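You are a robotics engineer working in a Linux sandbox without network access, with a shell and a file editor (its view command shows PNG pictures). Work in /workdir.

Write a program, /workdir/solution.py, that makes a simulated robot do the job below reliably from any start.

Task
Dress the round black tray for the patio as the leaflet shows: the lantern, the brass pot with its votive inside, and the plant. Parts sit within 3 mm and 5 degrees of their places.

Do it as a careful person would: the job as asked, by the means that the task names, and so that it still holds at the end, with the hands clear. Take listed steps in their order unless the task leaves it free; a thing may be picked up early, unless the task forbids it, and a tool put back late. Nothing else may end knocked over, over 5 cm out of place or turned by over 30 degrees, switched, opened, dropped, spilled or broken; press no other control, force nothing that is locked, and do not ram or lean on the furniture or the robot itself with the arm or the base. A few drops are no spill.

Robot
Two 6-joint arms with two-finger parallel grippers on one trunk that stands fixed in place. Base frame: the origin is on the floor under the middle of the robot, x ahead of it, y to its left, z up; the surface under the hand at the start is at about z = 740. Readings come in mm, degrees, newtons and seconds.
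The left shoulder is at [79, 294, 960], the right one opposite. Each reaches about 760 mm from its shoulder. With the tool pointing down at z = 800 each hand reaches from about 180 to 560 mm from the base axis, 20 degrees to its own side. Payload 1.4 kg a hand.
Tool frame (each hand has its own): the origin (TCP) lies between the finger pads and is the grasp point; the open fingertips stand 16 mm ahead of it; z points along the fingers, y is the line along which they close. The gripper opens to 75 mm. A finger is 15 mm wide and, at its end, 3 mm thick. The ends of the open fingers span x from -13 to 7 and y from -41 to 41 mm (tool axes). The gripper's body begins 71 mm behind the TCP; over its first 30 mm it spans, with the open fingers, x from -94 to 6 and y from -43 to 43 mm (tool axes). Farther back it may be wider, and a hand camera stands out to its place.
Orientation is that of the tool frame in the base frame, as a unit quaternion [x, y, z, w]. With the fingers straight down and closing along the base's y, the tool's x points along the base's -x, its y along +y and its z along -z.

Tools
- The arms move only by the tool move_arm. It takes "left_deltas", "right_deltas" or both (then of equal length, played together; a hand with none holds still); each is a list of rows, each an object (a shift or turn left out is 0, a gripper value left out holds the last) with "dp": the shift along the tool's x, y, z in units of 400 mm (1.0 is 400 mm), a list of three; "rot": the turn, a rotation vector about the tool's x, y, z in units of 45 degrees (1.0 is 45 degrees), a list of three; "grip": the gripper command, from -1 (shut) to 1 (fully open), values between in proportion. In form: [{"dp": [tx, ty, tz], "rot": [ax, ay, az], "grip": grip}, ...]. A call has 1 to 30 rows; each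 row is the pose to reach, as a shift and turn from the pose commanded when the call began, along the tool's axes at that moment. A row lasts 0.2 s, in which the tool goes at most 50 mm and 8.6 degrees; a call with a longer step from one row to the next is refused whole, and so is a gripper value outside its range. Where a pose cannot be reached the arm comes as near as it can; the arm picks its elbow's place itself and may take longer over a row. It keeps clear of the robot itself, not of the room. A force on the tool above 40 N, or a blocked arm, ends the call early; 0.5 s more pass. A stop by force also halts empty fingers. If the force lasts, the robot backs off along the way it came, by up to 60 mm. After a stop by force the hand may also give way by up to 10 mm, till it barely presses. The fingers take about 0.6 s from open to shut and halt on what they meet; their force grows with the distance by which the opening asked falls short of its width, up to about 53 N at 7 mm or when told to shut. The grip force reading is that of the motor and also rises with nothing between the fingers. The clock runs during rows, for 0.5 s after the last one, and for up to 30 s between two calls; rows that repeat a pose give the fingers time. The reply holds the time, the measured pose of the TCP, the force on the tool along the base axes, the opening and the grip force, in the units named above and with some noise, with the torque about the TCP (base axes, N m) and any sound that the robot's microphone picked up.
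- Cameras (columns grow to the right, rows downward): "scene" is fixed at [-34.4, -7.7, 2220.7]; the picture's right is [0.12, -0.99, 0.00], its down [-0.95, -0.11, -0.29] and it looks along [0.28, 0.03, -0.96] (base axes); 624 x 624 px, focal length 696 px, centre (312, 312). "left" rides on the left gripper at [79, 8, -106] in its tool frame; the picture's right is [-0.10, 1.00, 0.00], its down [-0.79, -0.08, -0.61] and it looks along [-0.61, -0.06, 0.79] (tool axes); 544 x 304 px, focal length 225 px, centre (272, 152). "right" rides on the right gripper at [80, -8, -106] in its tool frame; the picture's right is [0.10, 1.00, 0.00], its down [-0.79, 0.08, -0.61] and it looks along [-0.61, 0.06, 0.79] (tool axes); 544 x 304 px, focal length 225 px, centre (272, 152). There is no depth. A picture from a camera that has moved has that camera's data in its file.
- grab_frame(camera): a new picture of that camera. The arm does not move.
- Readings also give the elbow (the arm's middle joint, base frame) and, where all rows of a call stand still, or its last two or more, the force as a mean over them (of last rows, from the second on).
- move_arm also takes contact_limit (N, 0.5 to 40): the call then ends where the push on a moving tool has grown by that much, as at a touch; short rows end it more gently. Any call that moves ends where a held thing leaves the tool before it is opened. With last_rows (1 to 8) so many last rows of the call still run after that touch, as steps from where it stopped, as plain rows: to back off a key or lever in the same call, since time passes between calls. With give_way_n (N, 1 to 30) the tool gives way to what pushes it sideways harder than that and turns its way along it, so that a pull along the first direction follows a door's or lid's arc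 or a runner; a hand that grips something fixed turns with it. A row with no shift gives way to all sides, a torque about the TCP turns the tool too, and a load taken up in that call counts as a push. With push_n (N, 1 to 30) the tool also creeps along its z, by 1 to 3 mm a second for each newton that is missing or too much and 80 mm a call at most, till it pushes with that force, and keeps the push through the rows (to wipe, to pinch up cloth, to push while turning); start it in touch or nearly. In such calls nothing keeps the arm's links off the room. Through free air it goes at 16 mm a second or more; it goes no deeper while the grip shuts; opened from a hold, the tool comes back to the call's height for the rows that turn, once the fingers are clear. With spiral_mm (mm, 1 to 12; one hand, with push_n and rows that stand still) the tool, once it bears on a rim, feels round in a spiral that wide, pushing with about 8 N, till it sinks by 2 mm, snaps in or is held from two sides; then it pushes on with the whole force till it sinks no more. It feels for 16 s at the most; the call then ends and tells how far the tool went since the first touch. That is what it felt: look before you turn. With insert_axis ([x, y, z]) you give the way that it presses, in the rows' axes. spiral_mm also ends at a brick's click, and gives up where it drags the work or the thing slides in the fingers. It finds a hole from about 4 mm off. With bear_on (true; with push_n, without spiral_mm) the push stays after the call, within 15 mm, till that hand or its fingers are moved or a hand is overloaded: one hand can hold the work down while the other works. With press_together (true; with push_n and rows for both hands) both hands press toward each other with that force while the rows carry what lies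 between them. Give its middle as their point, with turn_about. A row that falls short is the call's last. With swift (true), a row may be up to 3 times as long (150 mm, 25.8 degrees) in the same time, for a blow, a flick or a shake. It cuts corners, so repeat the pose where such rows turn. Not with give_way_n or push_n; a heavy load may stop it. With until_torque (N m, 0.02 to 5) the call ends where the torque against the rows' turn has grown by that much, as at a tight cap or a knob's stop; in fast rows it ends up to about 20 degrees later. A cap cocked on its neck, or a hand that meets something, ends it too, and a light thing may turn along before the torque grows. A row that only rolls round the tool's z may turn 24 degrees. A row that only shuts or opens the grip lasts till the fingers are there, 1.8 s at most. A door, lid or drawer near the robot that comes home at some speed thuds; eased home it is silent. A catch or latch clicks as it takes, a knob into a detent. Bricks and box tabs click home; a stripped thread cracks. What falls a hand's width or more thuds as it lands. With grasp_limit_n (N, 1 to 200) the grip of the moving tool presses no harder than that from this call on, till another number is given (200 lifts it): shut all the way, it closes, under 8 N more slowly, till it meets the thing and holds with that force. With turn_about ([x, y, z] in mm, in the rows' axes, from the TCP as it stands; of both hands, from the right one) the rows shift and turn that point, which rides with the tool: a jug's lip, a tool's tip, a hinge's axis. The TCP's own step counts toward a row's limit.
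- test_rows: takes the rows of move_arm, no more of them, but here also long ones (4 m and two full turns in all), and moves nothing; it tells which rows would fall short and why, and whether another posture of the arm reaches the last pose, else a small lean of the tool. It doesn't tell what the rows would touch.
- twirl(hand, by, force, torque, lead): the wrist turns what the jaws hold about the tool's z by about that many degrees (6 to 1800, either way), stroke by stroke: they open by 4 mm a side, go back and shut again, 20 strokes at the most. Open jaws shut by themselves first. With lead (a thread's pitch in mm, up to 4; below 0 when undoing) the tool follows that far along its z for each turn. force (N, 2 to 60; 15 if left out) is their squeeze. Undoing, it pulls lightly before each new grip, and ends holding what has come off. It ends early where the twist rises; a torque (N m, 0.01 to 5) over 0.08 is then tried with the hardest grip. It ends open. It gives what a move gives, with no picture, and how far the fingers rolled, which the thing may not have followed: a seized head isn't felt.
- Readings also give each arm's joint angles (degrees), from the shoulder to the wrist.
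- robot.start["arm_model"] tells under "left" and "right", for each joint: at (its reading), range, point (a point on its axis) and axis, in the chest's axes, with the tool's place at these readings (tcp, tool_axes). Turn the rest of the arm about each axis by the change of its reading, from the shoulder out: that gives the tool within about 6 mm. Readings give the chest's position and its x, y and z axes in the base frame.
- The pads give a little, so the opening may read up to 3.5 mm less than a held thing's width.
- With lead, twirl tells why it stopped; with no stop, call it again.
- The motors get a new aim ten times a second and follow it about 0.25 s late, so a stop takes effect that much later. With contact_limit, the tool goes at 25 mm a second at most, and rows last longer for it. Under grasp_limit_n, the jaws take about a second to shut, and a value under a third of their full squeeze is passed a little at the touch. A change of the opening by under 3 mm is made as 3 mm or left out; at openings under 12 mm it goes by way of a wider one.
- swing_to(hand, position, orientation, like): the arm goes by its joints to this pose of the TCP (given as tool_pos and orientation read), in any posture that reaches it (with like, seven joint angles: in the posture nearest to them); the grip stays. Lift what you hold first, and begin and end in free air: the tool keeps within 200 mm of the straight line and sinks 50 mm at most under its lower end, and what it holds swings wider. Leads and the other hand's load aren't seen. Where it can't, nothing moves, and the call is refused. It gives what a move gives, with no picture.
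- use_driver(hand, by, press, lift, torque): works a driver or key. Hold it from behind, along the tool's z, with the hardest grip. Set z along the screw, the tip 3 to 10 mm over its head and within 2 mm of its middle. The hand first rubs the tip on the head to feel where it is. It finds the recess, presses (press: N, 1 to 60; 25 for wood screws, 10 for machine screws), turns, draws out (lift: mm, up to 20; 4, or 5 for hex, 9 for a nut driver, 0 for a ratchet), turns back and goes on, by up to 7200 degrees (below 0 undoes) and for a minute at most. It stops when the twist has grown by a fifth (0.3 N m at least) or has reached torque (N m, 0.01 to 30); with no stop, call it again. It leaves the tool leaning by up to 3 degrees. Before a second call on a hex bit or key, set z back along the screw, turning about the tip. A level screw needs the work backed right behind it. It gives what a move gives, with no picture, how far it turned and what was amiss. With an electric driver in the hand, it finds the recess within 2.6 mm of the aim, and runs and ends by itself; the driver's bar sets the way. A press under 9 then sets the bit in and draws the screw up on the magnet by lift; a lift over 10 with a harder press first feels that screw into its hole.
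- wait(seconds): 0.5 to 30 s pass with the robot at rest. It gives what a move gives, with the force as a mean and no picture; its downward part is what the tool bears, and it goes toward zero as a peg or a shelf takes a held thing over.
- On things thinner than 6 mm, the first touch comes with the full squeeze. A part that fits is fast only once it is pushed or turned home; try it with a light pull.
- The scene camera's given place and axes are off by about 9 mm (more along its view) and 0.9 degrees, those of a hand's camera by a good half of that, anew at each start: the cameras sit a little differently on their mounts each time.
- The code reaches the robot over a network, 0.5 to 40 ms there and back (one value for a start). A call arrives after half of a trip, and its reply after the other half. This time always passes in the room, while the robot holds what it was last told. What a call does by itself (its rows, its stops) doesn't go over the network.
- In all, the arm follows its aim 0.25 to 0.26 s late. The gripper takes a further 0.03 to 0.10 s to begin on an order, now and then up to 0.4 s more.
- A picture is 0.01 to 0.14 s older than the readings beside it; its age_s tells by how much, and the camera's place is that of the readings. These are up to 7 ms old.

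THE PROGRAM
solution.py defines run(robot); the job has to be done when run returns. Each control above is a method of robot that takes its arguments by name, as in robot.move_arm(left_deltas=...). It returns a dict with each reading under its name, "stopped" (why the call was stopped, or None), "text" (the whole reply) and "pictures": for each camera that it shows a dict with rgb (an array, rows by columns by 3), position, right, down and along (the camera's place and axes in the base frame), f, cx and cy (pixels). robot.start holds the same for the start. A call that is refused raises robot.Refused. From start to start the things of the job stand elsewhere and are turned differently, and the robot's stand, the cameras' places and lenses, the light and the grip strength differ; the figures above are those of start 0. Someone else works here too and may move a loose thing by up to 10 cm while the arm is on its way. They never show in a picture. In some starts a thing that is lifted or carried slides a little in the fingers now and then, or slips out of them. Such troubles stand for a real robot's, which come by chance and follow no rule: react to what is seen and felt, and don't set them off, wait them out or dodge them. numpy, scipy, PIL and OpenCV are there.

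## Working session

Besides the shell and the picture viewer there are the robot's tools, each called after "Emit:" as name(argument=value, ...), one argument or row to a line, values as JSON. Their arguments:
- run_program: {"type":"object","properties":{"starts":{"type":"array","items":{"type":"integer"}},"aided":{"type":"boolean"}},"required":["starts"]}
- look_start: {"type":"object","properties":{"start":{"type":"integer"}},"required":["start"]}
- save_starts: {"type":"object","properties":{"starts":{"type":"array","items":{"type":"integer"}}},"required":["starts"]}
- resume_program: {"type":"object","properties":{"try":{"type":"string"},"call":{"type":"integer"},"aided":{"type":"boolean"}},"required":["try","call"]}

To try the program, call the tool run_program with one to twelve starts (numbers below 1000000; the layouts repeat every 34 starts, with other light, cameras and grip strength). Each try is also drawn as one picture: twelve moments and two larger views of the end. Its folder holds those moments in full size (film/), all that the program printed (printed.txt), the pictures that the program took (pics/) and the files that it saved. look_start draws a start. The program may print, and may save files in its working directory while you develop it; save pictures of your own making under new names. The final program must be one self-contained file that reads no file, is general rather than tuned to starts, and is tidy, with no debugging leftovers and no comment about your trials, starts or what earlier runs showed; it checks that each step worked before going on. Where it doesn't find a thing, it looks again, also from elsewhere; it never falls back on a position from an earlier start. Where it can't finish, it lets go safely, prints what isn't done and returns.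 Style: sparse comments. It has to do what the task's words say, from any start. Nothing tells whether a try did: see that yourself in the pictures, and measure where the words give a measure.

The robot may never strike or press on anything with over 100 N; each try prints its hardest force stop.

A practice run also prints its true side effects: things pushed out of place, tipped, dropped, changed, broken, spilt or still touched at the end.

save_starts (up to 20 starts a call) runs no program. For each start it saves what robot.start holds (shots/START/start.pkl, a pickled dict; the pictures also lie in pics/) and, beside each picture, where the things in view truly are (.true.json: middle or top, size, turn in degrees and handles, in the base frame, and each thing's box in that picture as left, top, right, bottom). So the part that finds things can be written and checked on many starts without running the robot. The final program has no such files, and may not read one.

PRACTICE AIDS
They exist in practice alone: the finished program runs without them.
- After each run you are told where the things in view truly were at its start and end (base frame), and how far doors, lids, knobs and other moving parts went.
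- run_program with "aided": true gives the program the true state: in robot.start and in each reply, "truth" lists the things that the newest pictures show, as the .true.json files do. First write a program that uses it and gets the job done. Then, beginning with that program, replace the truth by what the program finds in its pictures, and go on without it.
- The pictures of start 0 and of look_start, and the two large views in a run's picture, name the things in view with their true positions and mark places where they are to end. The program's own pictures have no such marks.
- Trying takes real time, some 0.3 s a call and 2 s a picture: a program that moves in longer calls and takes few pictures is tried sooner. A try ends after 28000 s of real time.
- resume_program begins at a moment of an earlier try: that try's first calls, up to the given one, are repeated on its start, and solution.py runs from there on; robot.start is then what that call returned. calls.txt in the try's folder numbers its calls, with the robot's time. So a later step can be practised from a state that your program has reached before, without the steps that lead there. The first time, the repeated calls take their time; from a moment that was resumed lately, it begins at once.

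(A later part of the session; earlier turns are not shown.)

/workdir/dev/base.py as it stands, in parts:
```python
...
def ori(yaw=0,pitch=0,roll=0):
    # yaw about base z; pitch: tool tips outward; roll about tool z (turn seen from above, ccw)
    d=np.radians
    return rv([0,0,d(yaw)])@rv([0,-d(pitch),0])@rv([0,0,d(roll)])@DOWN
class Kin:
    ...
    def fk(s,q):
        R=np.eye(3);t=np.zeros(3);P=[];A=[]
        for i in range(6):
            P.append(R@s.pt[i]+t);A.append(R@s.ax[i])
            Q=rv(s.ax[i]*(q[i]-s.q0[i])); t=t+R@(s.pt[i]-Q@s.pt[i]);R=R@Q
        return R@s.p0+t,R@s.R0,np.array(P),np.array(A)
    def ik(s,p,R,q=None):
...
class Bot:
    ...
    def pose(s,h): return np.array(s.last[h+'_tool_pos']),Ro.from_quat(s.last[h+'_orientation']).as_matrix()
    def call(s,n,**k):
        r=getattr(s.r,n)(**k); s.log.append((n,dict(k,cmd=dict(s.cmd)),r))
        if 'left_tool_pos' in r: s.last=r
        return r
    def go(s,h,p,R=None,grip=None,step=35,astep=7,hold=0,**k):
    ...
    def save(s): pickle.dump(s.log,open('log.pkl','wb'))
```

View /workdir/pics/m0.png

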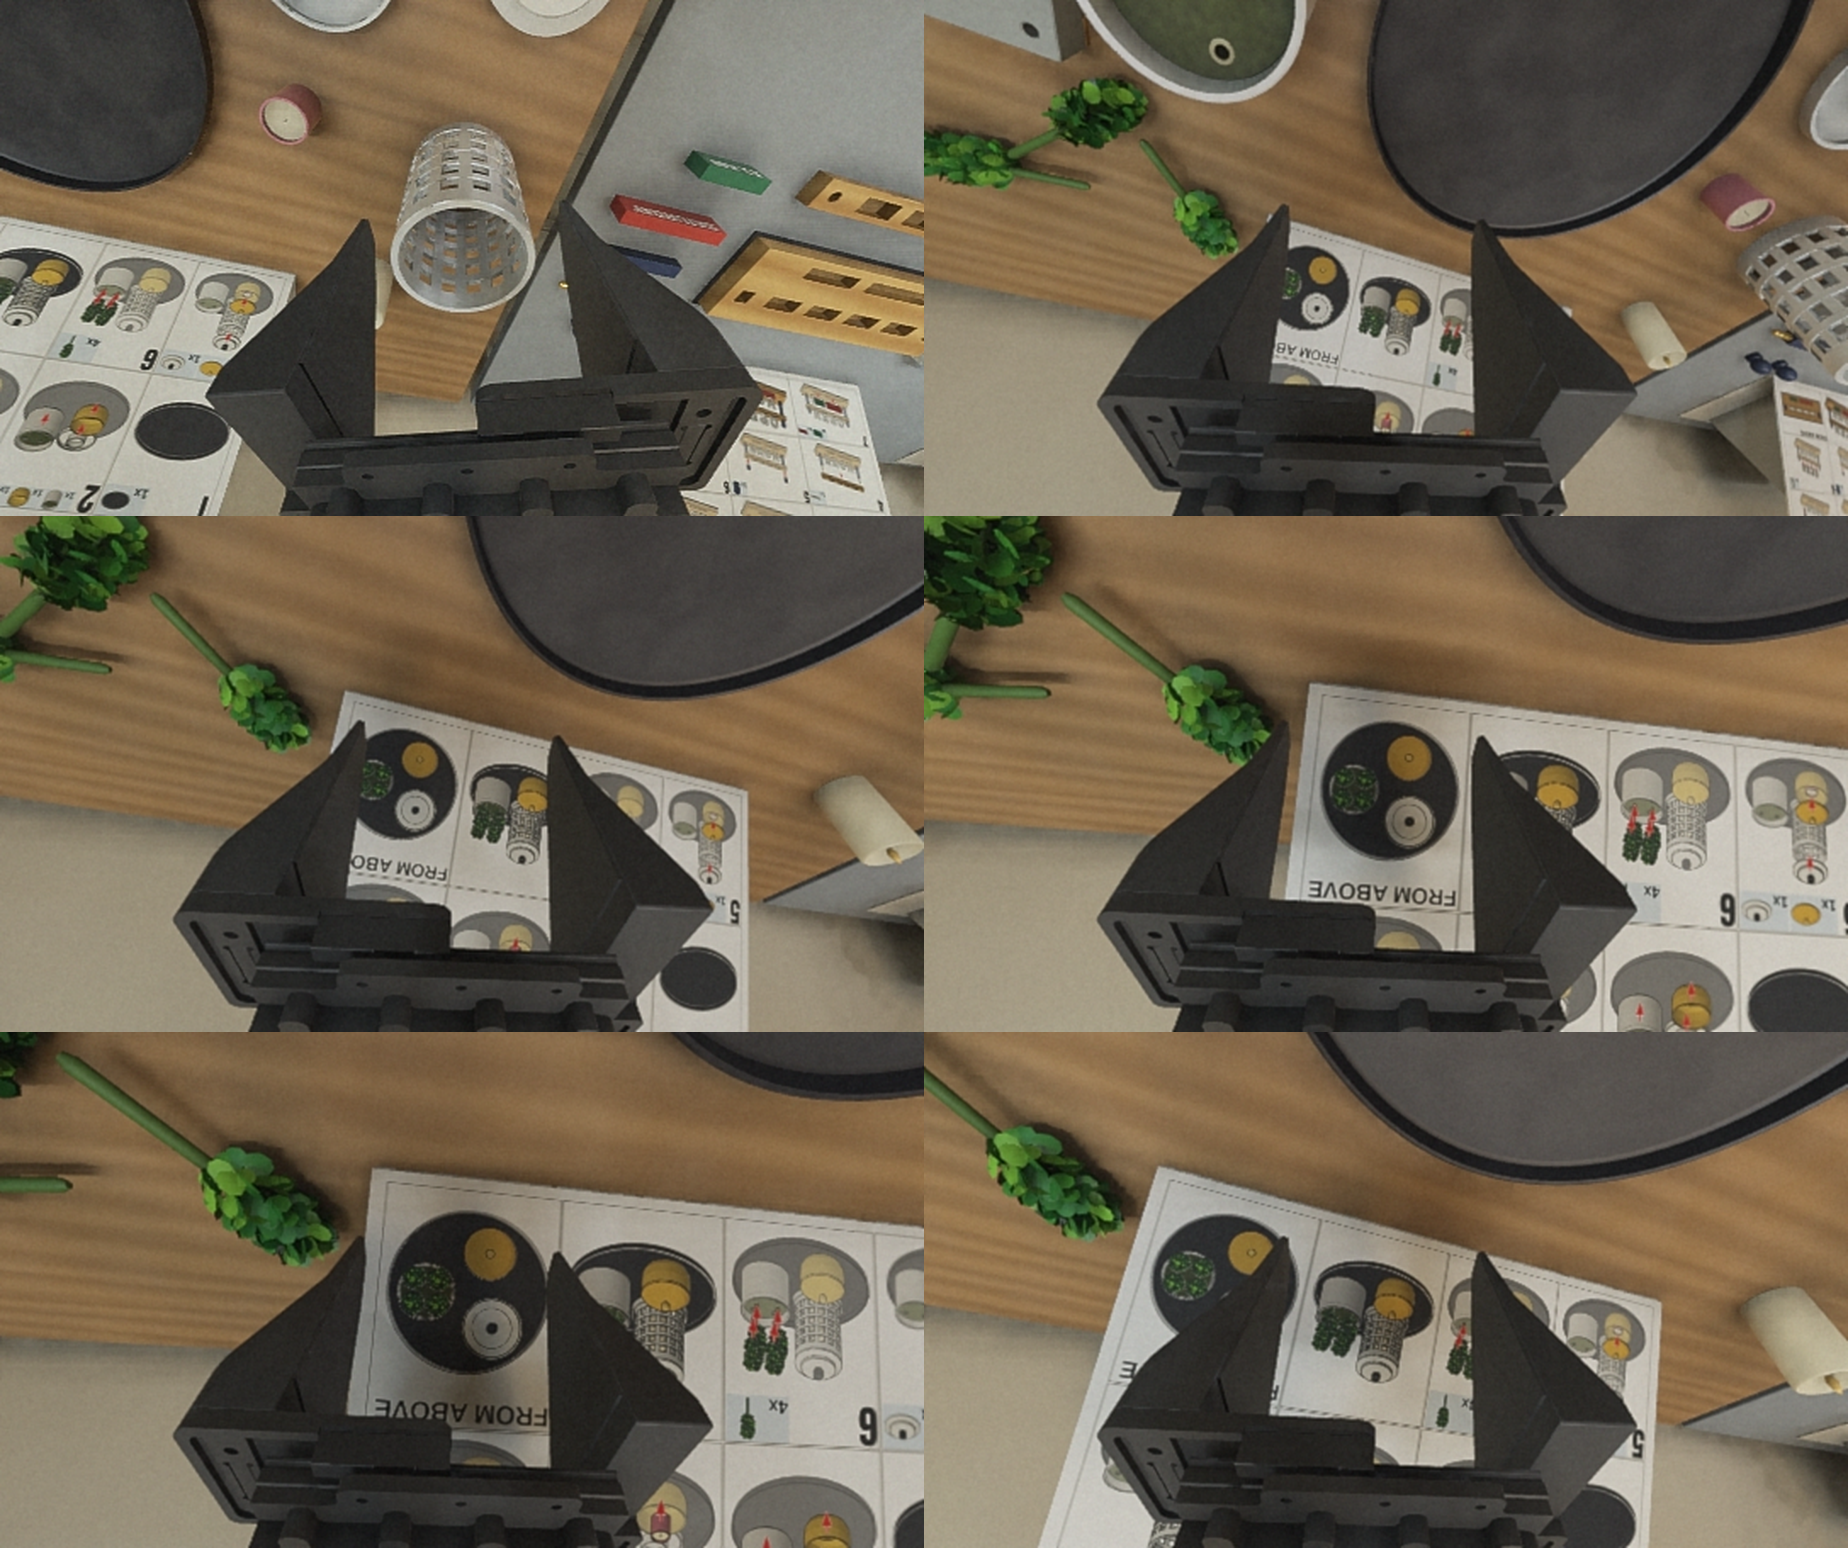

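```bash
cd /workdir; cat > solution.py <<'E'
import sys,os,time
sys.path.insert(0,'/workdir/dev')
from base import *
import io,contextlib
def run(robot):
    b=Bot(robot)
    ch=np.array([0,0,960.])
    h='right'
    K=Kin(robot.start['arm_model'][h],ch)
    q0,e=K.ik(np.array([380,-150,930.]),ori(25,0))
    def goq(q,hold=0):
        p,R=K.fk(q)[:2]
        with contextlib.redirect_stdout(io.StringIO()): r=b.go(h,p,R,hold=hold)
        qm=np.array(r[h+'_joint angles'])[[0,1,3,4,5,6]]
        qi,_=K.ik(*b.pose(h),q)
        return qm,np.degrees(qi),r
    print(np.degrees(q0))
    print(goq(q0)[:2])
    for j in range(6):
        print('joint',j)
        for d in [4,4.3,4.6,5,4.5,4,3.5,3,2.5,2,1.5,1,0.5,0,-.2,-.4,-.6,-.8,-1,-4,0]:
            q=q0.copy();q[j]+=np.radians(d)
            qm,qi,r=goq(q)
            print(d,qm-np.degrees(q0),qi-np.degrees(q0),r[h+'_contact_force'],r['time_s'])
    b.save()
E
```

```text
(no output)
```

Emit:
run_program(
  starts=[0],
)

```text
start 0: the program ran to its end; ended at 93 s after 127 calls; force stops 0; side effects: none; picture: runs/005_start0/film.png
truly, at the start (base frame, mm): round tray middle [345.0, 45.0, 750.0], turned -90.0 degrees; lantern base middle [237.0, 296.0, 754.0], turned -89.0 degrees; battery candle middle [556.0, 369.0, 785.0], turned -37.0 degrees; lattice sleeve middle [396.0, 442.0, 815.0], turned -142.0 degrees; lantern lid middle [202.0, 462.0, 761.0], turned -90.0 degrees; brass pot middle [224.0, -193.0, 771.0], turned 2.0 degrees; scented votive middle [368.0, 277.0, 762.0], turned 28.0 degrees; pot lid middle [239.0, -432.0, 762.0], turned -163.0 degrees; round planter middle [368.0, -211.0, 789.0], turned -21.0 degrees; boxwood sprig middle [594.0, -375.0, 763.0], turned 6.0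 degrees; boxwood sprig middle [574.0, -221.0, 762.0], turned 127.0 degrees; boxwood sprig middle [203.0, -292.0, 762.0], turned 39.0 degrees; boxwood sprig middle [528.0, -315.0, 763.0], turned -135.0 degrees; sprig block middle [410.0, -360.0, 760.0], turned -90.0 degrees; tray leaflet middle [675.0, 59.0, 873.0], turned -91.0 degrees
truly, at the end (base frame, mm): round tray middle [345.0, 45.0, 750.0], turned -90.0 degrees; lantern base middle [237.0, 296.0, 754.0], turned -89.0 degrees; battery candle middle [556.0, 369.0, 785.0], turned -37.0 degrees; lattice sleeve middle [396.0, 442.0, 815.0], turned -142.0 degrees; lantern lid middle [202.0, 462.0, 761.0], turned -90.0 degrees; brass pot middle [224.0, -193.0, 771.0], turned 2.0 degrees; scented votive middle [368.0, 277.0, 762.0], turned 28.0 degrees; pot lid middle [239.0, -432.0, 762.0], turned -163.0 degrees; round planter middle [368.0, -211.0, 789.0], turned -21.0 degrees; boxwood sprig middle [594.0, -375.0, 763.0], turned 6.0 degrees; boxwood sprig middle [574.0, -221.0, 762.0], turned 127.0 degrees; boxwood sprig middle [203.0, -292.0, 762.0], turned 39.0 degrees; boxwood sprig middle [528.0, -315.0, 763.0], turned -135.0 degrees; sprig block middle [410.0, -360.0, 760.0], turned -90.0 degrees; tray leaflet middle [675.0, 59.0, 873.0], turned -91.0 degrees
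.1   0.39] [ 0.01 -0.76 -0.02 -0.84  0.13  0.41] [0.8, 0.3, 0.3] 75.2
-1 [ 0.1  -0.73  0.04 -0.81  0.1   0.39] [ 0.08 -0.81  0.07 -0.87  0.13  0.48] [-0.2, 0.4, 1.3] 75.9
-4 [-0.   -0.83  0.04 -0.91 -2.6   0.39] [-0.02 -0.77  0.02 -0.89 -2.56  0.42] [0.5, 0.6, 1.2] 76.6
0 [ 0.1  -0.73  0.04 -0.81 -1.3   0.39] [ 0.06 -0.71 -0.01 -0.76 -1.31  0.48] [-0.9, -0.7, 0.9] 77.3
joint 5
4 [ 0.1  -0.73  0.04 -0.81 -0.7   2.89] [ 0.11 -0.81  0.14 -0.92 -0.67  2.86] [-0.7, -1.3, 0.7] 78.1
4.3 [ 0.1  -0.73  0.04 -0.91 -0.7   3.39] [ 0.07 -0.68 -0.08 -0.72 -0.69  3.41] [1.7, 0.5, 1.2] 78.8
4.6 [-0.   -0.73  0.04 -0.81 -0.7   3.69] [ 0.04 -0.82  0.14 -0.91 -0.65  3.73] [0.2, -0.4, 1.5] 79.8
5 [-0.   -0.73  0.04 -0.91 -0.7   4.09] [ 0.06 -0.78  0.1  -0.91 -0.65  4.2 ] [2.0, 0.5, 1.3] 80.5
4.5 [-0.   -0.73  0.14 -0.81 -0.7   4.19] [ 0.01 -0.75  0.09 -0.83 -0.68  4.15] [-1.2, -0.8, 1.5] 81.2
4 [-0.   -0.73  0.14 -0.91 -0.7   4.09] [ 0.03 -0.83  0.18 -0.94 -0.65  4.17] [1.7, 0.9, 1.5] 81.9
3.5 [-0.   -0.73  0.14 -0.91 -0.7   4.09] [ 0.07 -0.83  0.2  -0.96 -0.65  4.1 ] [1.7, 1.1, 1.9] 82.7
3 [-0.   -0.73  0.14 -0.91 -0.7   3.89] [ 0.04 -0.84  0.2  -0.96 -0.65  3.95] [1.8, 0.9, 2.2] 83.4
2.5 [-0.   -0.73  0.14 -0.91 -0.7   3.39] [ 0.05 -0.74  0.1  -0.84 -0.69  3.38] [3.2, 1.4, 1.7] 84.1
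2 [-0.   -0.73  0.14 -0.81 -0.7   3.09] [-0.01 -0.79  0.25 -0.93 -0.69  3.1 ] [0.3, -0.7, 0.6] 84.8
1.5 [-0.   -0.73  0.14 -0.81 -0.7   2.39] [-0.01 -0.79  0.24 -0.92 -0.7   2.38] [-0.5, 0.2, 1.3] 85.5
1 [-0.   -0.73  0.14 -0.81 -0.7   1.79] [ 0.03 -0.75  0.19 -0.88 -0.6   1.84] [-0.3, 0.6, 0.7] 86.2
0.5 [-0.   -0.73  0.14 -0.81 -0.7   1.49] [-0.04 -0.79  0.25 -0.92 -0.71  1.43] [0.0, -0.2, 0.5] 87.0
0 [-0.   -0.73  0.14 -0.81 -0.7   0.79] [-0.01 -0.79  0.29 -0.96 -0.72  0.76] [0.4, 0.5, 0.7] 87.7
-0.2 [-0.   -0.73  0.14 -0.81 -0.7   0.69] [ 0.05 -0.76  0.25 -0.92 -0.61  0.69] [-0.1, 0.2, 0.2] 88.4
-0.4 [-0.   -0.73  0.14 -0.81 -0.7   0.49] [ 0.01 -0.77  0.27 -0.93 -0.61  0.64] [0.2, -0.3, 1.0] 89.1
-0.6 [-0.   -0.73  0.14 -0.81 -0.7   0.29] [-0.08 -0.85  0.37 -0.98 -0.73  0.33] [-0.4, 0.6, 1.6] 89.8
-0.8 [-0.   -0.73  0.24 -0.81 -0.7   0.09] [-0.08 -0.83  0.35 -0.97 -0.73  0.11] [0.3, 0.4, 1.2] 90.5
-1 [-0.1  -0.73  0.24 -0.81 -0.7  -0.11] [-0.09 -0.86  0.41 -1.01 -0.73 -0.15] [0.8, 0.6, 0.8] 91.3
-4 [-0.1  -0.73  0.24 -0.81 -0.7  -2.71] [-0.07 -0.83  0.37 -0.95 -0.65 -2.72] [-0.3, 0.1, 1.2] 92.0
0 [-0.   -0.73  0.24 -0.81 -0.7  -1.21] [-0.   -0.8   0.36 -0.98 -0.63 -1.12] [0.1, 0.3, 1.4] 92.7
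```

```bash
cd /workdir/runs/005_start0; head -112 printed.txt | sed -E 's/^([-0-9.]+) \[([^]]*)\] \[[^]]*\]/\1 [\2]/' | cut -c1-90
```

```text
[25.1  28.53 80.16 71.31 90.    0.11]
(array([25.3, 27.3, 81.7, 71.9, 89.2,  2.5]), array([25.35, 27.27, 81.72, 71.87, 89.2 ,  2
joint 0
4 [ 3.8  -1.13  1.24  0.59 -0.7   0.79] [-9.4, -3.6, -2.1] 2.0
4.3 [ 3.9  -1.13  1.04  0.59 -0.7   0.89] [-7.3, -4.1, -1.4] 2.8
4.6 [ 4.2  -1.13  1.04  0.59 -0.7   0.79] [-5.2, -4.8, -1.1] 3.5
5 [ 4.5  -1.13  1.04  0.59 -0.7   0.79] [-4.8, -4.0, -1.1] 4.2
4.5 [ 4.5  -1.13  1.04  0.59 -0.7   0.59] [-7.1, -3.5, -2.5] 4.9
4 [ 4.2  -1.13  1.04  0.59 -0.7   0.59] [-6.9, -3.1, -1.8] 5.6
3.5 [ 4.1  -1.13  1.04  0.59 -0.7   0.59] [-4.9, -1.0, -1.0] 6.3
3 [ 3.5  -0.93  0.64  0.59 -0.7   0.59] [-9.0, -4.2, -2.5] 7.1
2.5 [ 2.9  -0.93  0.64  0.59 -0.7   0.59] [-6.7, -2.9, -1.8] 7.8
2 [ 2.4  -0.93  0.64  0.59 -0.7   0.59] [-6.3, -2.2, -1.0] 8.5
1.5 [ 2.   -0.93  0.64  0.59 -0.7   0.49] [-8.1, -2.3, -1.8] 9.2
1 [ 1.4  -0.93  0.64  0.59 -0.7   0.49] [-6.2, -3.7, -1.6] 9.9
0.5 [ 0.9  -0.93  0.64  0.59 -0.7   0.49] [-6.2, -2.1, -1.2] 10.7
0 [ 0.4  -0.93  0.64  0.59 -0.7   0.49] [-7.9, -2.2, -2.3] 11.4
-0.2 [ 0.3  -0.93  0.64  0.59 -0.7   0.49] [-7.4, -1.7, -1.2] 12.1
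-0.4 [ 0.2  -0.93  0.64  0.59 -0.7   0.49] [-7.5, -2.6, -2.0] 12.8
-0.6 [-0.1  -0.93  0.64  0.59 -0.6   0.49] [-5.8, -1.9, -1.5] 13.5
-0.8 [-0.2  -0.93  0.64  0.59 -0.6   0.49] [-6.8, -1.7, -1.6] 14.2
-1 [-0.4  -0.93  0.64  0.49 -0.6   0.49] [-5.9, -2.2, -0.9] 15.0
-4 [-3.8  -0.93  0.74  0.49 -0.6   0.49] [-4.9, -0.6, -1.2] 15.7
0 [-0.2  -0.83  0.64  0.49 -0.6   0.49] [-5.0, -1.8, -0.4] 16.4
joint 1
4 [-0.1   2.77  0.74  0.49 -0.7   0.49] [-3.8, -1.1, 0.5] 17.1
4.3 [-0.1   2.77  0.74  0.49 -0.7   0.49] [-5.3, -2.0, -0.1] 17.9
4.6 [-0.1   3.47  0.74  0.59 -0.6   0.49] [-6.7, -3.1, -1.3] 18.6
5 [-0.1   3.67  0.74  0.49 -0.7   0.49] [-7.4, -2.7, -0.3] 19.3
4.5 [-0.1   3.67  0.64  0.59 -0.7   0.49] [-4.6, -2.4, -0.4] 20.0
4 [-0.1   3.67  0.64  0.59 -0.6   0.49] [-4.9, -2.8, -0.6] 20.7
3.5 [-0.1   3.67  0.64  0.49 -0.7   0.49] [-1.2, -0.9, -1.1] 21.4
3 [-0.1   3.67  0.64  0.49 -0.6   0.49] [1.1, 0.5, -0.9] 22.2
2.5 [-0.1   3.57  0.54  0.59 -0.6   0.49] [0.7, 0.7, -1.2] 22.9
2 [-0.1   3.57  0.54  0.49 -0.6   0.49] [5.0, 2.9, 0.1] 23.6
1.5 [-0.1   3.57  0.54  0.59 -0.6   0.49] [0.9, 0.7, -4.2] 24.3
1 [-0.1   2.97  0.54  0.59 -0.6   0.49] [1.6, -0.7, -2.4] 25.1
0.5 [-0.1   2.47  0.44  0.49 -0.6   0.49] [2.8, 1.4, -2.9] 25.8
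0 [-0.1   1.77  0.44  0.49 -0.6   0.49] [3.9, 1.5, -1.4] 26.5
-0.2 [-0.1   1.77  0.44  0.49 -0.6   0.49] [3.2, 1.2, -2.0] 27.2
-0.4 [-0.1   1.47  0.44  0.49 -0.6   0.49] [4.3, 1.8, -2.0] 27.9
-0.6 [-0.1   1.07  0.44  0.49 -0.6   0.49] [4.5, 2.7, -1.2] 28.6
-0.8 [-0.1   1.07  0.44  0.49 -0.6   0.49] [1.6, 0.5, -2.6] 29.3
-1 [-0.1   0.77  0.44  0.49 -0.6   0.49] [3.8, 2.1, -1.8] 30.1
-4 [-0.1  -2.63  0.24  0.49 -0.6   0.49] [2.1, 1.5, -1.5] 30.8
0 [-0.1  -1.73  0.44  0.39 -0.6   0.49] [-3.2, -1.7, 0.9] 31.5
joint 2
4 [-0.   -1.33  3.54  0.39 -0.6   0.49] [-0.1, 0.6, 2.2] 32.2
4.3 [-0.1  -1.33  3.54  0.39 -0.6   0.49] [-0.6, 0.0, 3.2] 32.9
4.6 [-0.1  -1.33  4.04  0.39 -0.6   0.49] [1.6, -0.1, 2.7] 33.6
5 [-0.1  -1.33  4.44  0.39 -0.6   0.49] [0.3, 0.1, 1.9] 34.4
4.5 [-0.   -1.13  4.44  0.49 -0.6   0.49] [-1.2, -1.0, 1.1] 35.1
4 [-0.1  -1.13  4.44  0.39 -0.6   0.49] [-3.0, -1.9, -0.1] 35.8
3.5 [-0.   -1.13  4.44  0.39 -0.6   0.49] [-4.1, -2.8, -0.1] 36.5
3 [-0.   -1.13  4.34  0.39 -0.6   0.49] [-5.4, -3.1, -1.1] 37.2
2.5 [-0.1  -1.13  3.84  0.49 -0.6   0.49] [-8.0, -3.6, -2.5] 38.0
2 [-0.   -1.13  3.14  0.39 -0.6   0.49] [-6.1, -3.0, -1.7] 38.7
1.5 [-0.   -1.13  2.94  0.39 -0.6   0.49] [-8.4, -3.4, -1.8] 39.4
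1 [-0.1  -1.13  2.54  0.29 -0.6   0.49] [-6.3, -2.6, -1.6] 40.1
0.5 [-0.1  -1.03  1.44  0.39 -0.6   0.49] [-7.9, -3.2, -1.9] 40.9
0 [-0.   -1.03  1.14  0.29 -0.5   0.49] [-7.1, -4.4, -2.7] 41.6
-0.2 [-0.   -1.03  1.04  0.29 -0.5   0.49] [-8.3, -4.3, -3.0] 42.4
-0.4 [-0.   -0.93  0.24  0.29 -0.5   0.49] [-5.8, -3.1, -0.3] 43.2
-0.6 [-0.   -0.93  0.24  0.29 -0.5   0.49] [-7.7, -3.8, -1.9] 43.9
-0.8 [-0.   -0.93  0.24  0.29 -0.5   0.49] [-7.3, -4.4, -3.2] 44.6
-1 [-0.   -0.93  0.04  0.29 -0.5   0.49] [-8.1, -2.8, -3.5] 45.4
-4 [-0.   -0.93 -2.36  0.19 -0.5   0.49] [-6.5, -2.8, -2.0] 46.1
0 [-0.   -0.93 -0.66  0.29 -0.5   0.49] [1.6, 1.6, 2.1] 46.9
joint 3
4 [-0.   -0.93 -0.56  2.49 -0.6   0.49] [0.7, -0.5, 1.7] 47.6
4.3 [-0.   -0.93 -0.46  3.29 -0.6   0.49] [-0.4, -0.6, 1.9] 48.3
4.6 [-0.   -0.93 -0.46  3.39 -0.6   0.49] [2.1, 0.8, 2.4] 49.0
5 [-0.   -0.93 -0.46  3.79 -0.6   0.39] [0.6, 0.5, 2.1] 49.7
4.5 [-0.   -0.93 -0.46  3.79 -0.6   0.39] [-0.8, -1.7, 1.5] 50.4
4 [-0.   -0.93 -0.46  3.69 -0.6   0.39] [-1.2, -0.4, 0.6] 51.1
3.5 [-0.   -0.93 -0.46  3.59 -0.6   0.39] [-0.1, -0.5, 1.3] 51.9
3 [-0.1  -0.93 -0.46  3.49 -0.6   0.39] [1.6, 0.7, 1.5] 52.6
2.5 [-0.   -0.93 -0.16  3.09 -0.6   0.49] [4.0, 2.0, 2.9] 53.3
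2 [-0.1  -0.83 -0.16  2.99 -0.6   0.39] [-1.1, -0.3, 0.9] 54.0
1.5 [-0.   -0.83 -0.16  2.59 -0.5   0.49] [-1.3, -0.4, 1.3] 54.7
1 [-0.   -0.83 -0.16  2.09 -0.5   0.49] [-1.5, -1.3, 0.9] 55.4
0.5 [-0.   -0.83 -0.16  1.59 -0.5   0.49] [-0.5, -0.8, 1.3] 56.2
0 [-0.   -0.83 -0.16  0.89 -0.5   0.49] [0.1, 0.5, 1.7] 56.9
-0.2 [-0.   -0.83 -0.16  0.79 -0.5   0.49] [-2.2, -1.4, 1.2] 57.6
-0.4 [-0.   -0.83 -0.16  0.29 -0.5   0.49] [0.7, 0.1, 1.6] 58.3
-0.6 [-0.   -0.83 -0.16  0.19 -0.5   0.49] [0.1, -0.5, 2.2] 59.0
-0.8 [-0.   -0.83 -0.16  0.09 -0.5   0.49] [-1.4, -1.0, 2.2] 59.7
-1 [-0.   -0.83 -0.16 -0.41 -0.5   0.49] [1.5, 0.6, 2.4] 60.5
-4 [-0.   -0.83 -0.16 -2.91 -0.5   0.49] [0.9, 0.0, 1.8] 61.3
0 [-0.1  -0.83 -0.16 -1.51 -0.6   0.39] [1.2, 0.8, 1.5] 62.1
joint 4
4 [-0.   -0.83 -0.16 -0.91  2.5   0.39] [-3.1, -0.6, -0.4] 62.8
4.3 [-0.   -0.83 -0.16 -0.81  3.4   0.49] [2.1, 1.0, 1.5] 63.5
4.6 [-0.   -0.83 -0.06 -0.81  3.6   0.39] [-0.2, 0.9, 0.9] 64.2
5 [-0.   -0.83 -0.06 -0.81  4.1   0.39] [0.8, 0.7, 1.3] 65.2
4.5 [-0.   -0.83 -0.06 -0.81  4.1   0.39] [0.9, 0.4, 1.4] 65.9
4 [-0.   -0.83 -0.06 -0.81  4.    0.39] [1.0, 0.0, 1.9] 66.6
3.5 [-0.   -0.83 -0.06 -0.81  3.9   0.39] [-2.0, 0.5, 0.8] 67.3
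3 [-0.1  -0.83 -0.06 -0.81  3.7   0.39] [-0.8, 0.2, 1.2] 68.0
2.5 [-0.   -0.83 -0.06 -0.81  3.6   0.39] [-1.7, -0.2, -0.1] 68.7
2 [-0.   -0.83 -0.06 -0.81  3.    0.39] [-0.6, 0.0, 1.5] 69.5
1.5 [-0.   -0.83 -0.06 -0.81  2.4   0.39] [-0.9, 0.3, 1.1] 70.2
1 [-0.   -0.83 -0.06 -0.81  2.1   0.39] [-0.6, -1.5, -0.2] 70.9
0.5 [-0.   -0.83 -0.06 -0.81  1.5   0.39] [-0.7, -0.1, 0.4] 71.6
0 [-0.   -0.83  0.04 -0.91  1.    0.39] [2.2, 0.7, 2.0] 72.3
-0.2 [ 0.1  -0.83  0.04 -0.91  0.8   0.39] [-0.1, 1.0, 1.6] 73.0
-0.4 [ 0.1  -0.73  0.04 -0.91  0.8   0.39] [0.0, 1.0, 1.4] 73.8
-0.6 [-0.   -0.73  0.04 -0.91  0.3   0.39] [-0.4, -0.5, 0.9] 74.5
-0.8 [-0.   -0.73  0.04 -0.91  0.1   0.39] [0.8, 0.3, 0.3] 75.2
-1 [ 0.1  -0.73  0.04 -0.81  0.1   0.39] [-0.2, 0.4, 1.3] 75.9
-4 [-0.   -0.83  0.04 -0.91 -2.6   0.39] [0.5, 0.6, 1.2] 76.6
0 [ 0.1  -0.73  0.04 -0.81 -1.3   0.39] [-0.9, -0.7, 0.9] 77.3
```

```bash
cd /workdir; cat > t2.py <<'E'
import sys;sys.path.insert(0,'dev')
from base import *
for i in [0,5,7,11,20,33]:
  s=pickle.load(open(f'shots/{i}/start.pkl','rb'))
  for h in ['left','right']:
    m=s['arm_model'][h];P=np.array(m['point']);A=np.array(m['axis']);T=np.array(m['tool_axes']);at=m['at']
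    n=A[1];r=np.cross(n,[0,0,1])
    def ang(v): return np.degrees(np.arctan2(v@r,v[2]))
    W=P[5]+A[5]*((P[6]-P[5])@A[5])
    z=T[2]
    print(h,P[0],np.array([(P[1]-P[0])@r,P[1][2],np.linalg.norm(P[3]-P[1]),np.linalg.norm(P[4]-P[3]),np.linalg.norm(W-P[4])]),T@(m['tcp']-W),
      np.array([np.degrees(np.arctan2(r[1],r[0]))/at[0],ang(P[3]-P[1])-at[1],ang(P[4]-P[3])-at[1]-at[3],(ang(W-P[4])-at[1]-at[3]-at[4]+180)%360-180,(W-P[4])@A[5],(W-P[0])@n, np.degrees(np.arcsin(z@n)),at[5]-90, np.degrees(np.arcsin(T[0]@n)),at[6]]),np.array(m['tcp'])+s['chest position']-s[h+'_tool_pos'])
E
python3 t2.py
```

```text
left [ 60.  300.  -40.9] [ 19.99   0.   264.   252.22  74.03] [ 44.02  -0.06 166.24] [ -1.     0.01 -13.76  -0.03   0.05   0.07   0.38   0.38 -16.57  16.57] [0.3 0.1 0.2]
right [  60.  -300.   -40.9] [ 20.     0.   263.97 252.27  74.09] [ 43.94  -0.01 166.24] [  1.     0.   -13.78   0.02   0.03   0.06   1.09  -1.09  32.56  32.58] [0.  0.  0.1]
left [ 60.  300.  -40.9] [ 19.99   0.   264.04 252.22  73.98] [ 43.98   0.05 166.35] [ -1.     0.   -13.75   0.04  -0.04  -0.04   0.7    0.69 -25.06  25.06] [-0.1 -0.2  0. ]
right [  60.  -300.   -40.9] [ 20.01   0.   263.99 252.28  74.  ] [ 44.02   0.04 166.39] [  1.    -0.01 -13.78   0.04   0.06  -0.05   1.04  -1.05  45.08  45.08] [-0.1 -0.1  0. ]
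left [ 60.  300.  -40.9] [ 20.04   0.   263.99 252.29  73.96] [ 44.04  -0.03 166.27] [ -1.    -0.02 -13.76  -0.05   0.06   0.04   1.19   1.19  47.19 -47.21] [0.3 0.1 0.1]
right [  60.  -300.   -40.9] [ 19.95   0.   264.04 252.24  73.98] [ 44.03   0.04 166.3 ] [  1.     0.01 -13.75  -0.03  -0.02  -0.01   0.36  -0.36 -17.82 -17.83] [-0.1  0.1  0.1]
left [ 60.  300.  -40.9] [ 20.     0.   264.02 252.24  74.07] [ 43.99  -0.06 166.3 ] [ -1.     0.01 -13.76   0.06  -0.07   0.05   0.41   0.41  23.84 -23.84] [ 0.  -0.2  0.2]
right [  60.  -300.   -40.9] [ 20.01   0.   263.98 252.24  73.99] [ 44.01  -0.05 166.3 ] [  1.     0.01 -13.77   0.05   0.06  -0.03  -0.71   0.72 -44.25 -44.25] [ 0.  -0.1  0.2]
left [ 60.  300.  -40.9] [ 19.97   0.   264.   252.25  73.98] [ 44.    -0.06 166.35] [ -1.     0.   -13.77   0.02  -0.02   0.01  -0.47  -0.47 -33.61  33.6 ] [-0.3  0.1  0. ]
right [  60.  -300.   -40.9] [ 19.97   0.   264.02 252.22  73.96] [ 44.03  -0.05 166.29] [  1.     0.01 -13.77   0.02   0.03   0.02   0.26  -0.26  12.08  12.08] [-0.2 -0.1  0.1]
left [ 60.  300.  -40.9] [ 19.96   0.   263.99 252.17  73.97] [ 43.96   0.01 166.38] [ -1.     0.01 -13.77   0.01  -0.02   0.01  -0.96  -0.96 -27.83  27.83] [-0.1  0.   0. ]
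right [  60.  -300.   -40.9] [ 19.99   0.   264.03 252.23  73.94] [ 43.91   0.05 166.35] [  1.    -0.   -13.74  -0.    -0.01  -0.02  -0.06   0.06 -25.73 -25.73] [0.  0.1 0.2]
```

```bash
cd /workdir; cat > dev/kin.py <<'E'
import numpy as np
from scipy.spatial.transform import Rotation as Ro
np.set_printoptions(precision=2,suppress=True,linewidth=200)
RAD=np.pi/180
def rx(a): c,s=np.cos(a),np.sin(a); return np.array([[1,0,0],[0,c,-s],[0,s,c]])
def ry(a): c,s=np.cos(a),np.sin(a); return np.array([[c,0,s],[0,1,0],[-s,0,c]])
def rz(a): c,s=np.cos(a),np.sin(a); return np.array([[c,-s,0],[s,c,0],[0,0,1]])
def rv(v): return Ro.from_rotvec(v).as_matrix()
def logr(R): return Ro.from_matrix(R).as_rotvec()
SIDE={'left':-1,'right':1}
L0,L1,L2,BEND,L3=20.,264.,252.24,13.76*RAD,74.
TCP=np.array([44.,0,166.3])
def base(h): return np.array([60.,-300.*SIDE[h],960.])
LO=np.array([-140,-85,4,-87,-85,-116])*RAD;HI=np.array([140,116,173,87,85,116])*RAD
def qread(r,h):
    a=r[h+'_joint angles'];s=SIDE[h]
    return np.array([s*a[0],a[1],a[3],a[4],-s*(a[5]-90),s*a[6]])*RAD
def fk(h,q,full=False):
    Z=rz(q[0]);P=[base(h)]
    P.append(P[0]+Z[:,0]*L0)
    for L,a in((L1,q[1]),(L2,q[1]+q[2]-BEND),(L3,q[1]+q[2]+q[3])):
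        P.append(P[-1]+L*(Z[:,0]*np.sin(a)+Z[:,2]*np.cos(a)))
    A=Z@ry(q[1]+q[2]+q[3]);R=A@rx(-q[4])@rz(q[5]);p=P[-1]+R@TCP
    if full: return p,R,np.array(P+[P[-1]]),np.array([Z[:,2],Z[:,1],Z[:,1],Z[:,1],-A[:,0],R[:,2]])
    return p,R
def ik(h,p,R):
    W=p-R@TCP-base(h);a1=np.arctan2(W[1],W[0]);M=rz(-a1)@R
    a5=np.arcsin(M[1,2]);pitch=np.arctan2(M[0,2],M[2,2])%(2*np.pi);a6=np.arctan2(M[1,0],M[1,1])
    u=np.hypot(W[0],W[1])-L0-L3*np.sin(pitch);v=W[2]-L3*np.cos(pitch)
    c=(u*u+v*v-L1**2-L2**2)/(2*L1*L2)
    if abs(c)>1: return None
    e=np.arccos(c);a2=np.arctan2(u,v)-np.arctan2(L2*np.sin(e),L1+L2*c)
    return np.array([a1,a2,e+BEND,pitch-a2-e-BEND,a5,a6])
def okq(q): return q is not None and (q>LO).all() and (q<HI).all()
def ori(yaw=0,pitch=0,roll=0,side=0): return rz(yaw*RAD)@ry((180-pitch)*RAD)@rx(-side*RAD)@rz(roll*RAD)
def camof(h,p,R):
    s=SIDE[h];c=np.array([79.5,-8.*s,-106]);al=np.array([-.61,.06*s,.79]);al/=np.linalg.norm(al)
    ri=np.array([.1*s,1,0]);ri-=al*(ri@al);ri/=np.linalg.norm(ri)
    return p+R@c,R@np.array([ri,np.cross(al,ri),al]).T
E
cat > solution.py <<'E'
import sys,os,time
sys.path.insert(0,'/workdir/dev')
from base import Bot
from kin import *
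import io,contextlib
HP=np.array([[x,y,z] for x,z,w in[(7,16,41),(-13,16,41),(-94,-71,55),(6,-71,55),(95,-100,25)] for y in(-w,w)])
def run(robot):
    b=Bot(robot)
    T={t['name']:t for t in robot.start['truth']}
    tray=np.array(T['round tray']['centre'])
    rng=np.random.default_rng(int(tray[0]))
    def goq(h,q):
        q0=ik(h,*b.cmd[h]);p0,R0=b.cmd[h]
        n=1
        while True:
            P=[fk(h,q0+(q-q0)*i/n) for i in range(n+1)]
            if all(np.linalg.norm(a[0]-c[0])<40 and np.linalg.norm(logr(a[1].T@c[1]))<8*RAD for a,c in zip(P,P[1:])): break
            n+=1
        P=P[1:]+[P[-1]]*2
        while P:
            p0,R0=b.cmd[h]
            rows=[{'dp':(R0.T@(p-p0)/400).tolist(),'rot':(logr(R0.T@R)/RAD/45).tolist()} for p,R in P[:20]]
            b.cmd[h]=P[:20][-1];P=P[20:]
            r=b.call('move_arm',**{h+'_deltas':rows})
            if r['stopped']: print('STOP',r['stopped'])
        print(h,q/RAD,(qread(r,h)-q)/RAD,np.sign(q-q0))
    def safe(h,q):
        p,R=fk(h,q);X=p+HP@R.T
        return X[:,2].min()>905 and (X[:,0]-(X[:,2]-740)*.7).max()<tray[0]+170 and X[:,0].min()>170 and (X[:,1]*SIDE[h]).max()<200
    park=np.array([-60,0,100,70,0,0])*RAD
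    for h in('left','right'): goq(h,park*[SIDE[h],1,1,1,1,1])
    for h in('left','right'):
        pts=[np.array(t['centre']) for n,t in T.items() if n in('lantern base','lattice sleeve','lantern lid','brass pot','round planter','pot lid')]
        k=0;tries=0
        while k<26 and tries<200000:
            tries+=1
            q=np.array([rng.uniform(-50,70)*SIDE[h],rng.uniform(-25,60),rng.uniform(30,150),rng.uniform(-20,85),rng.uniform(-35,35),rng.uniform(-100,100)])*RAD
            if not(115<q[1:4].sum()/RAD<200) or not safe(h,q): continue
            c,C=camof(h,*fk(h,q))
            def vis(x):
                y=(x-c)@C
                return 50<y[2]<520 and abs(y[0]/y[2])<1.0 and -.55<y[1]/y[2]<0.0
            if sum(vis(x) for x in pts)+1.5*vis(tray)<2.5: continue
            q0=ik(h,*b.cmd[h])
            if k and not all(safe(h,q0+(q-q0)*f) for f in np.linspace(0,1,12)): continue
            if not k and min((fk(h,q0+(q-q0)*f)[0][2]) for f in np.linspace(0,1,12))<930: continue
            goq(h,q);b.call('grab_frame',camera=h);k+=1
        goq(h,np.r_[q[0],park[1:]])
        goq(h,park*[SIDE[h],1,1,1,1,1])
    b.call('grab_frame',camera='scene')
    b.save()
E
python3 - <<'E'
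import sys;sys.path.insert(0,'/workdir/dev')
from kin import *
import pickle
s=pickle.load(open('/workdir/shots/7/start.pkl','rb'))
for h in SIDE:
    q=qread(s,h);p,R=fk(h,q);print(p,s[h+'_tool_pos'],logr(R.T@Ro.from_quat(s[h+'_orientation']).as_matrix())/RAD,(ik(h,p,R)-q)); print(camof(h,p,R),s['pictures'][h]['right'],s['pictures'][h]['down'])
print(fk('right',np.array([-60,0,100,70,0,0])*RAD))
E
```

```text
[205.33 515.52 988.49] [204.9, 515.7, 988.7] [-0.04 -0.07 -0.03] [-0. -0.  0. -0.  0. -0.]
(array([ 128.63,  522.18, 1096.62]), array([[ 0.08,  0.8 ,  0.59],
       [ 1.  , -0.07, -0.05],
       [-0.  ,  0.59, -0.81]])) [ 0.08  1.   -0.  ] [ 0.8  -0.06  0.59]
[ 298.82 -394.28  949.5 ] [298.7, -394.4, 949.4] [0.03 0.02 0.03] [ 0.  0.  0. -0.  0. -0.]
(array([ 222.13, -402.68, 1057.53]), array([[-0.08,  0.8 ,  0.59],
       [ 1.  ,  0.05,  0.06],
       [ 0.02,  0.59, -0.81]])) [-0.08  1.    0.02] [0.8  0.05 0.59]
(array([ 195.05, -533.91,  996.25]), array([[-0.49,  0.87,  0.09],
       [ 0.85,  0.5 , -0.15],
       [-0.17,  0.  , -0.98]]))
```

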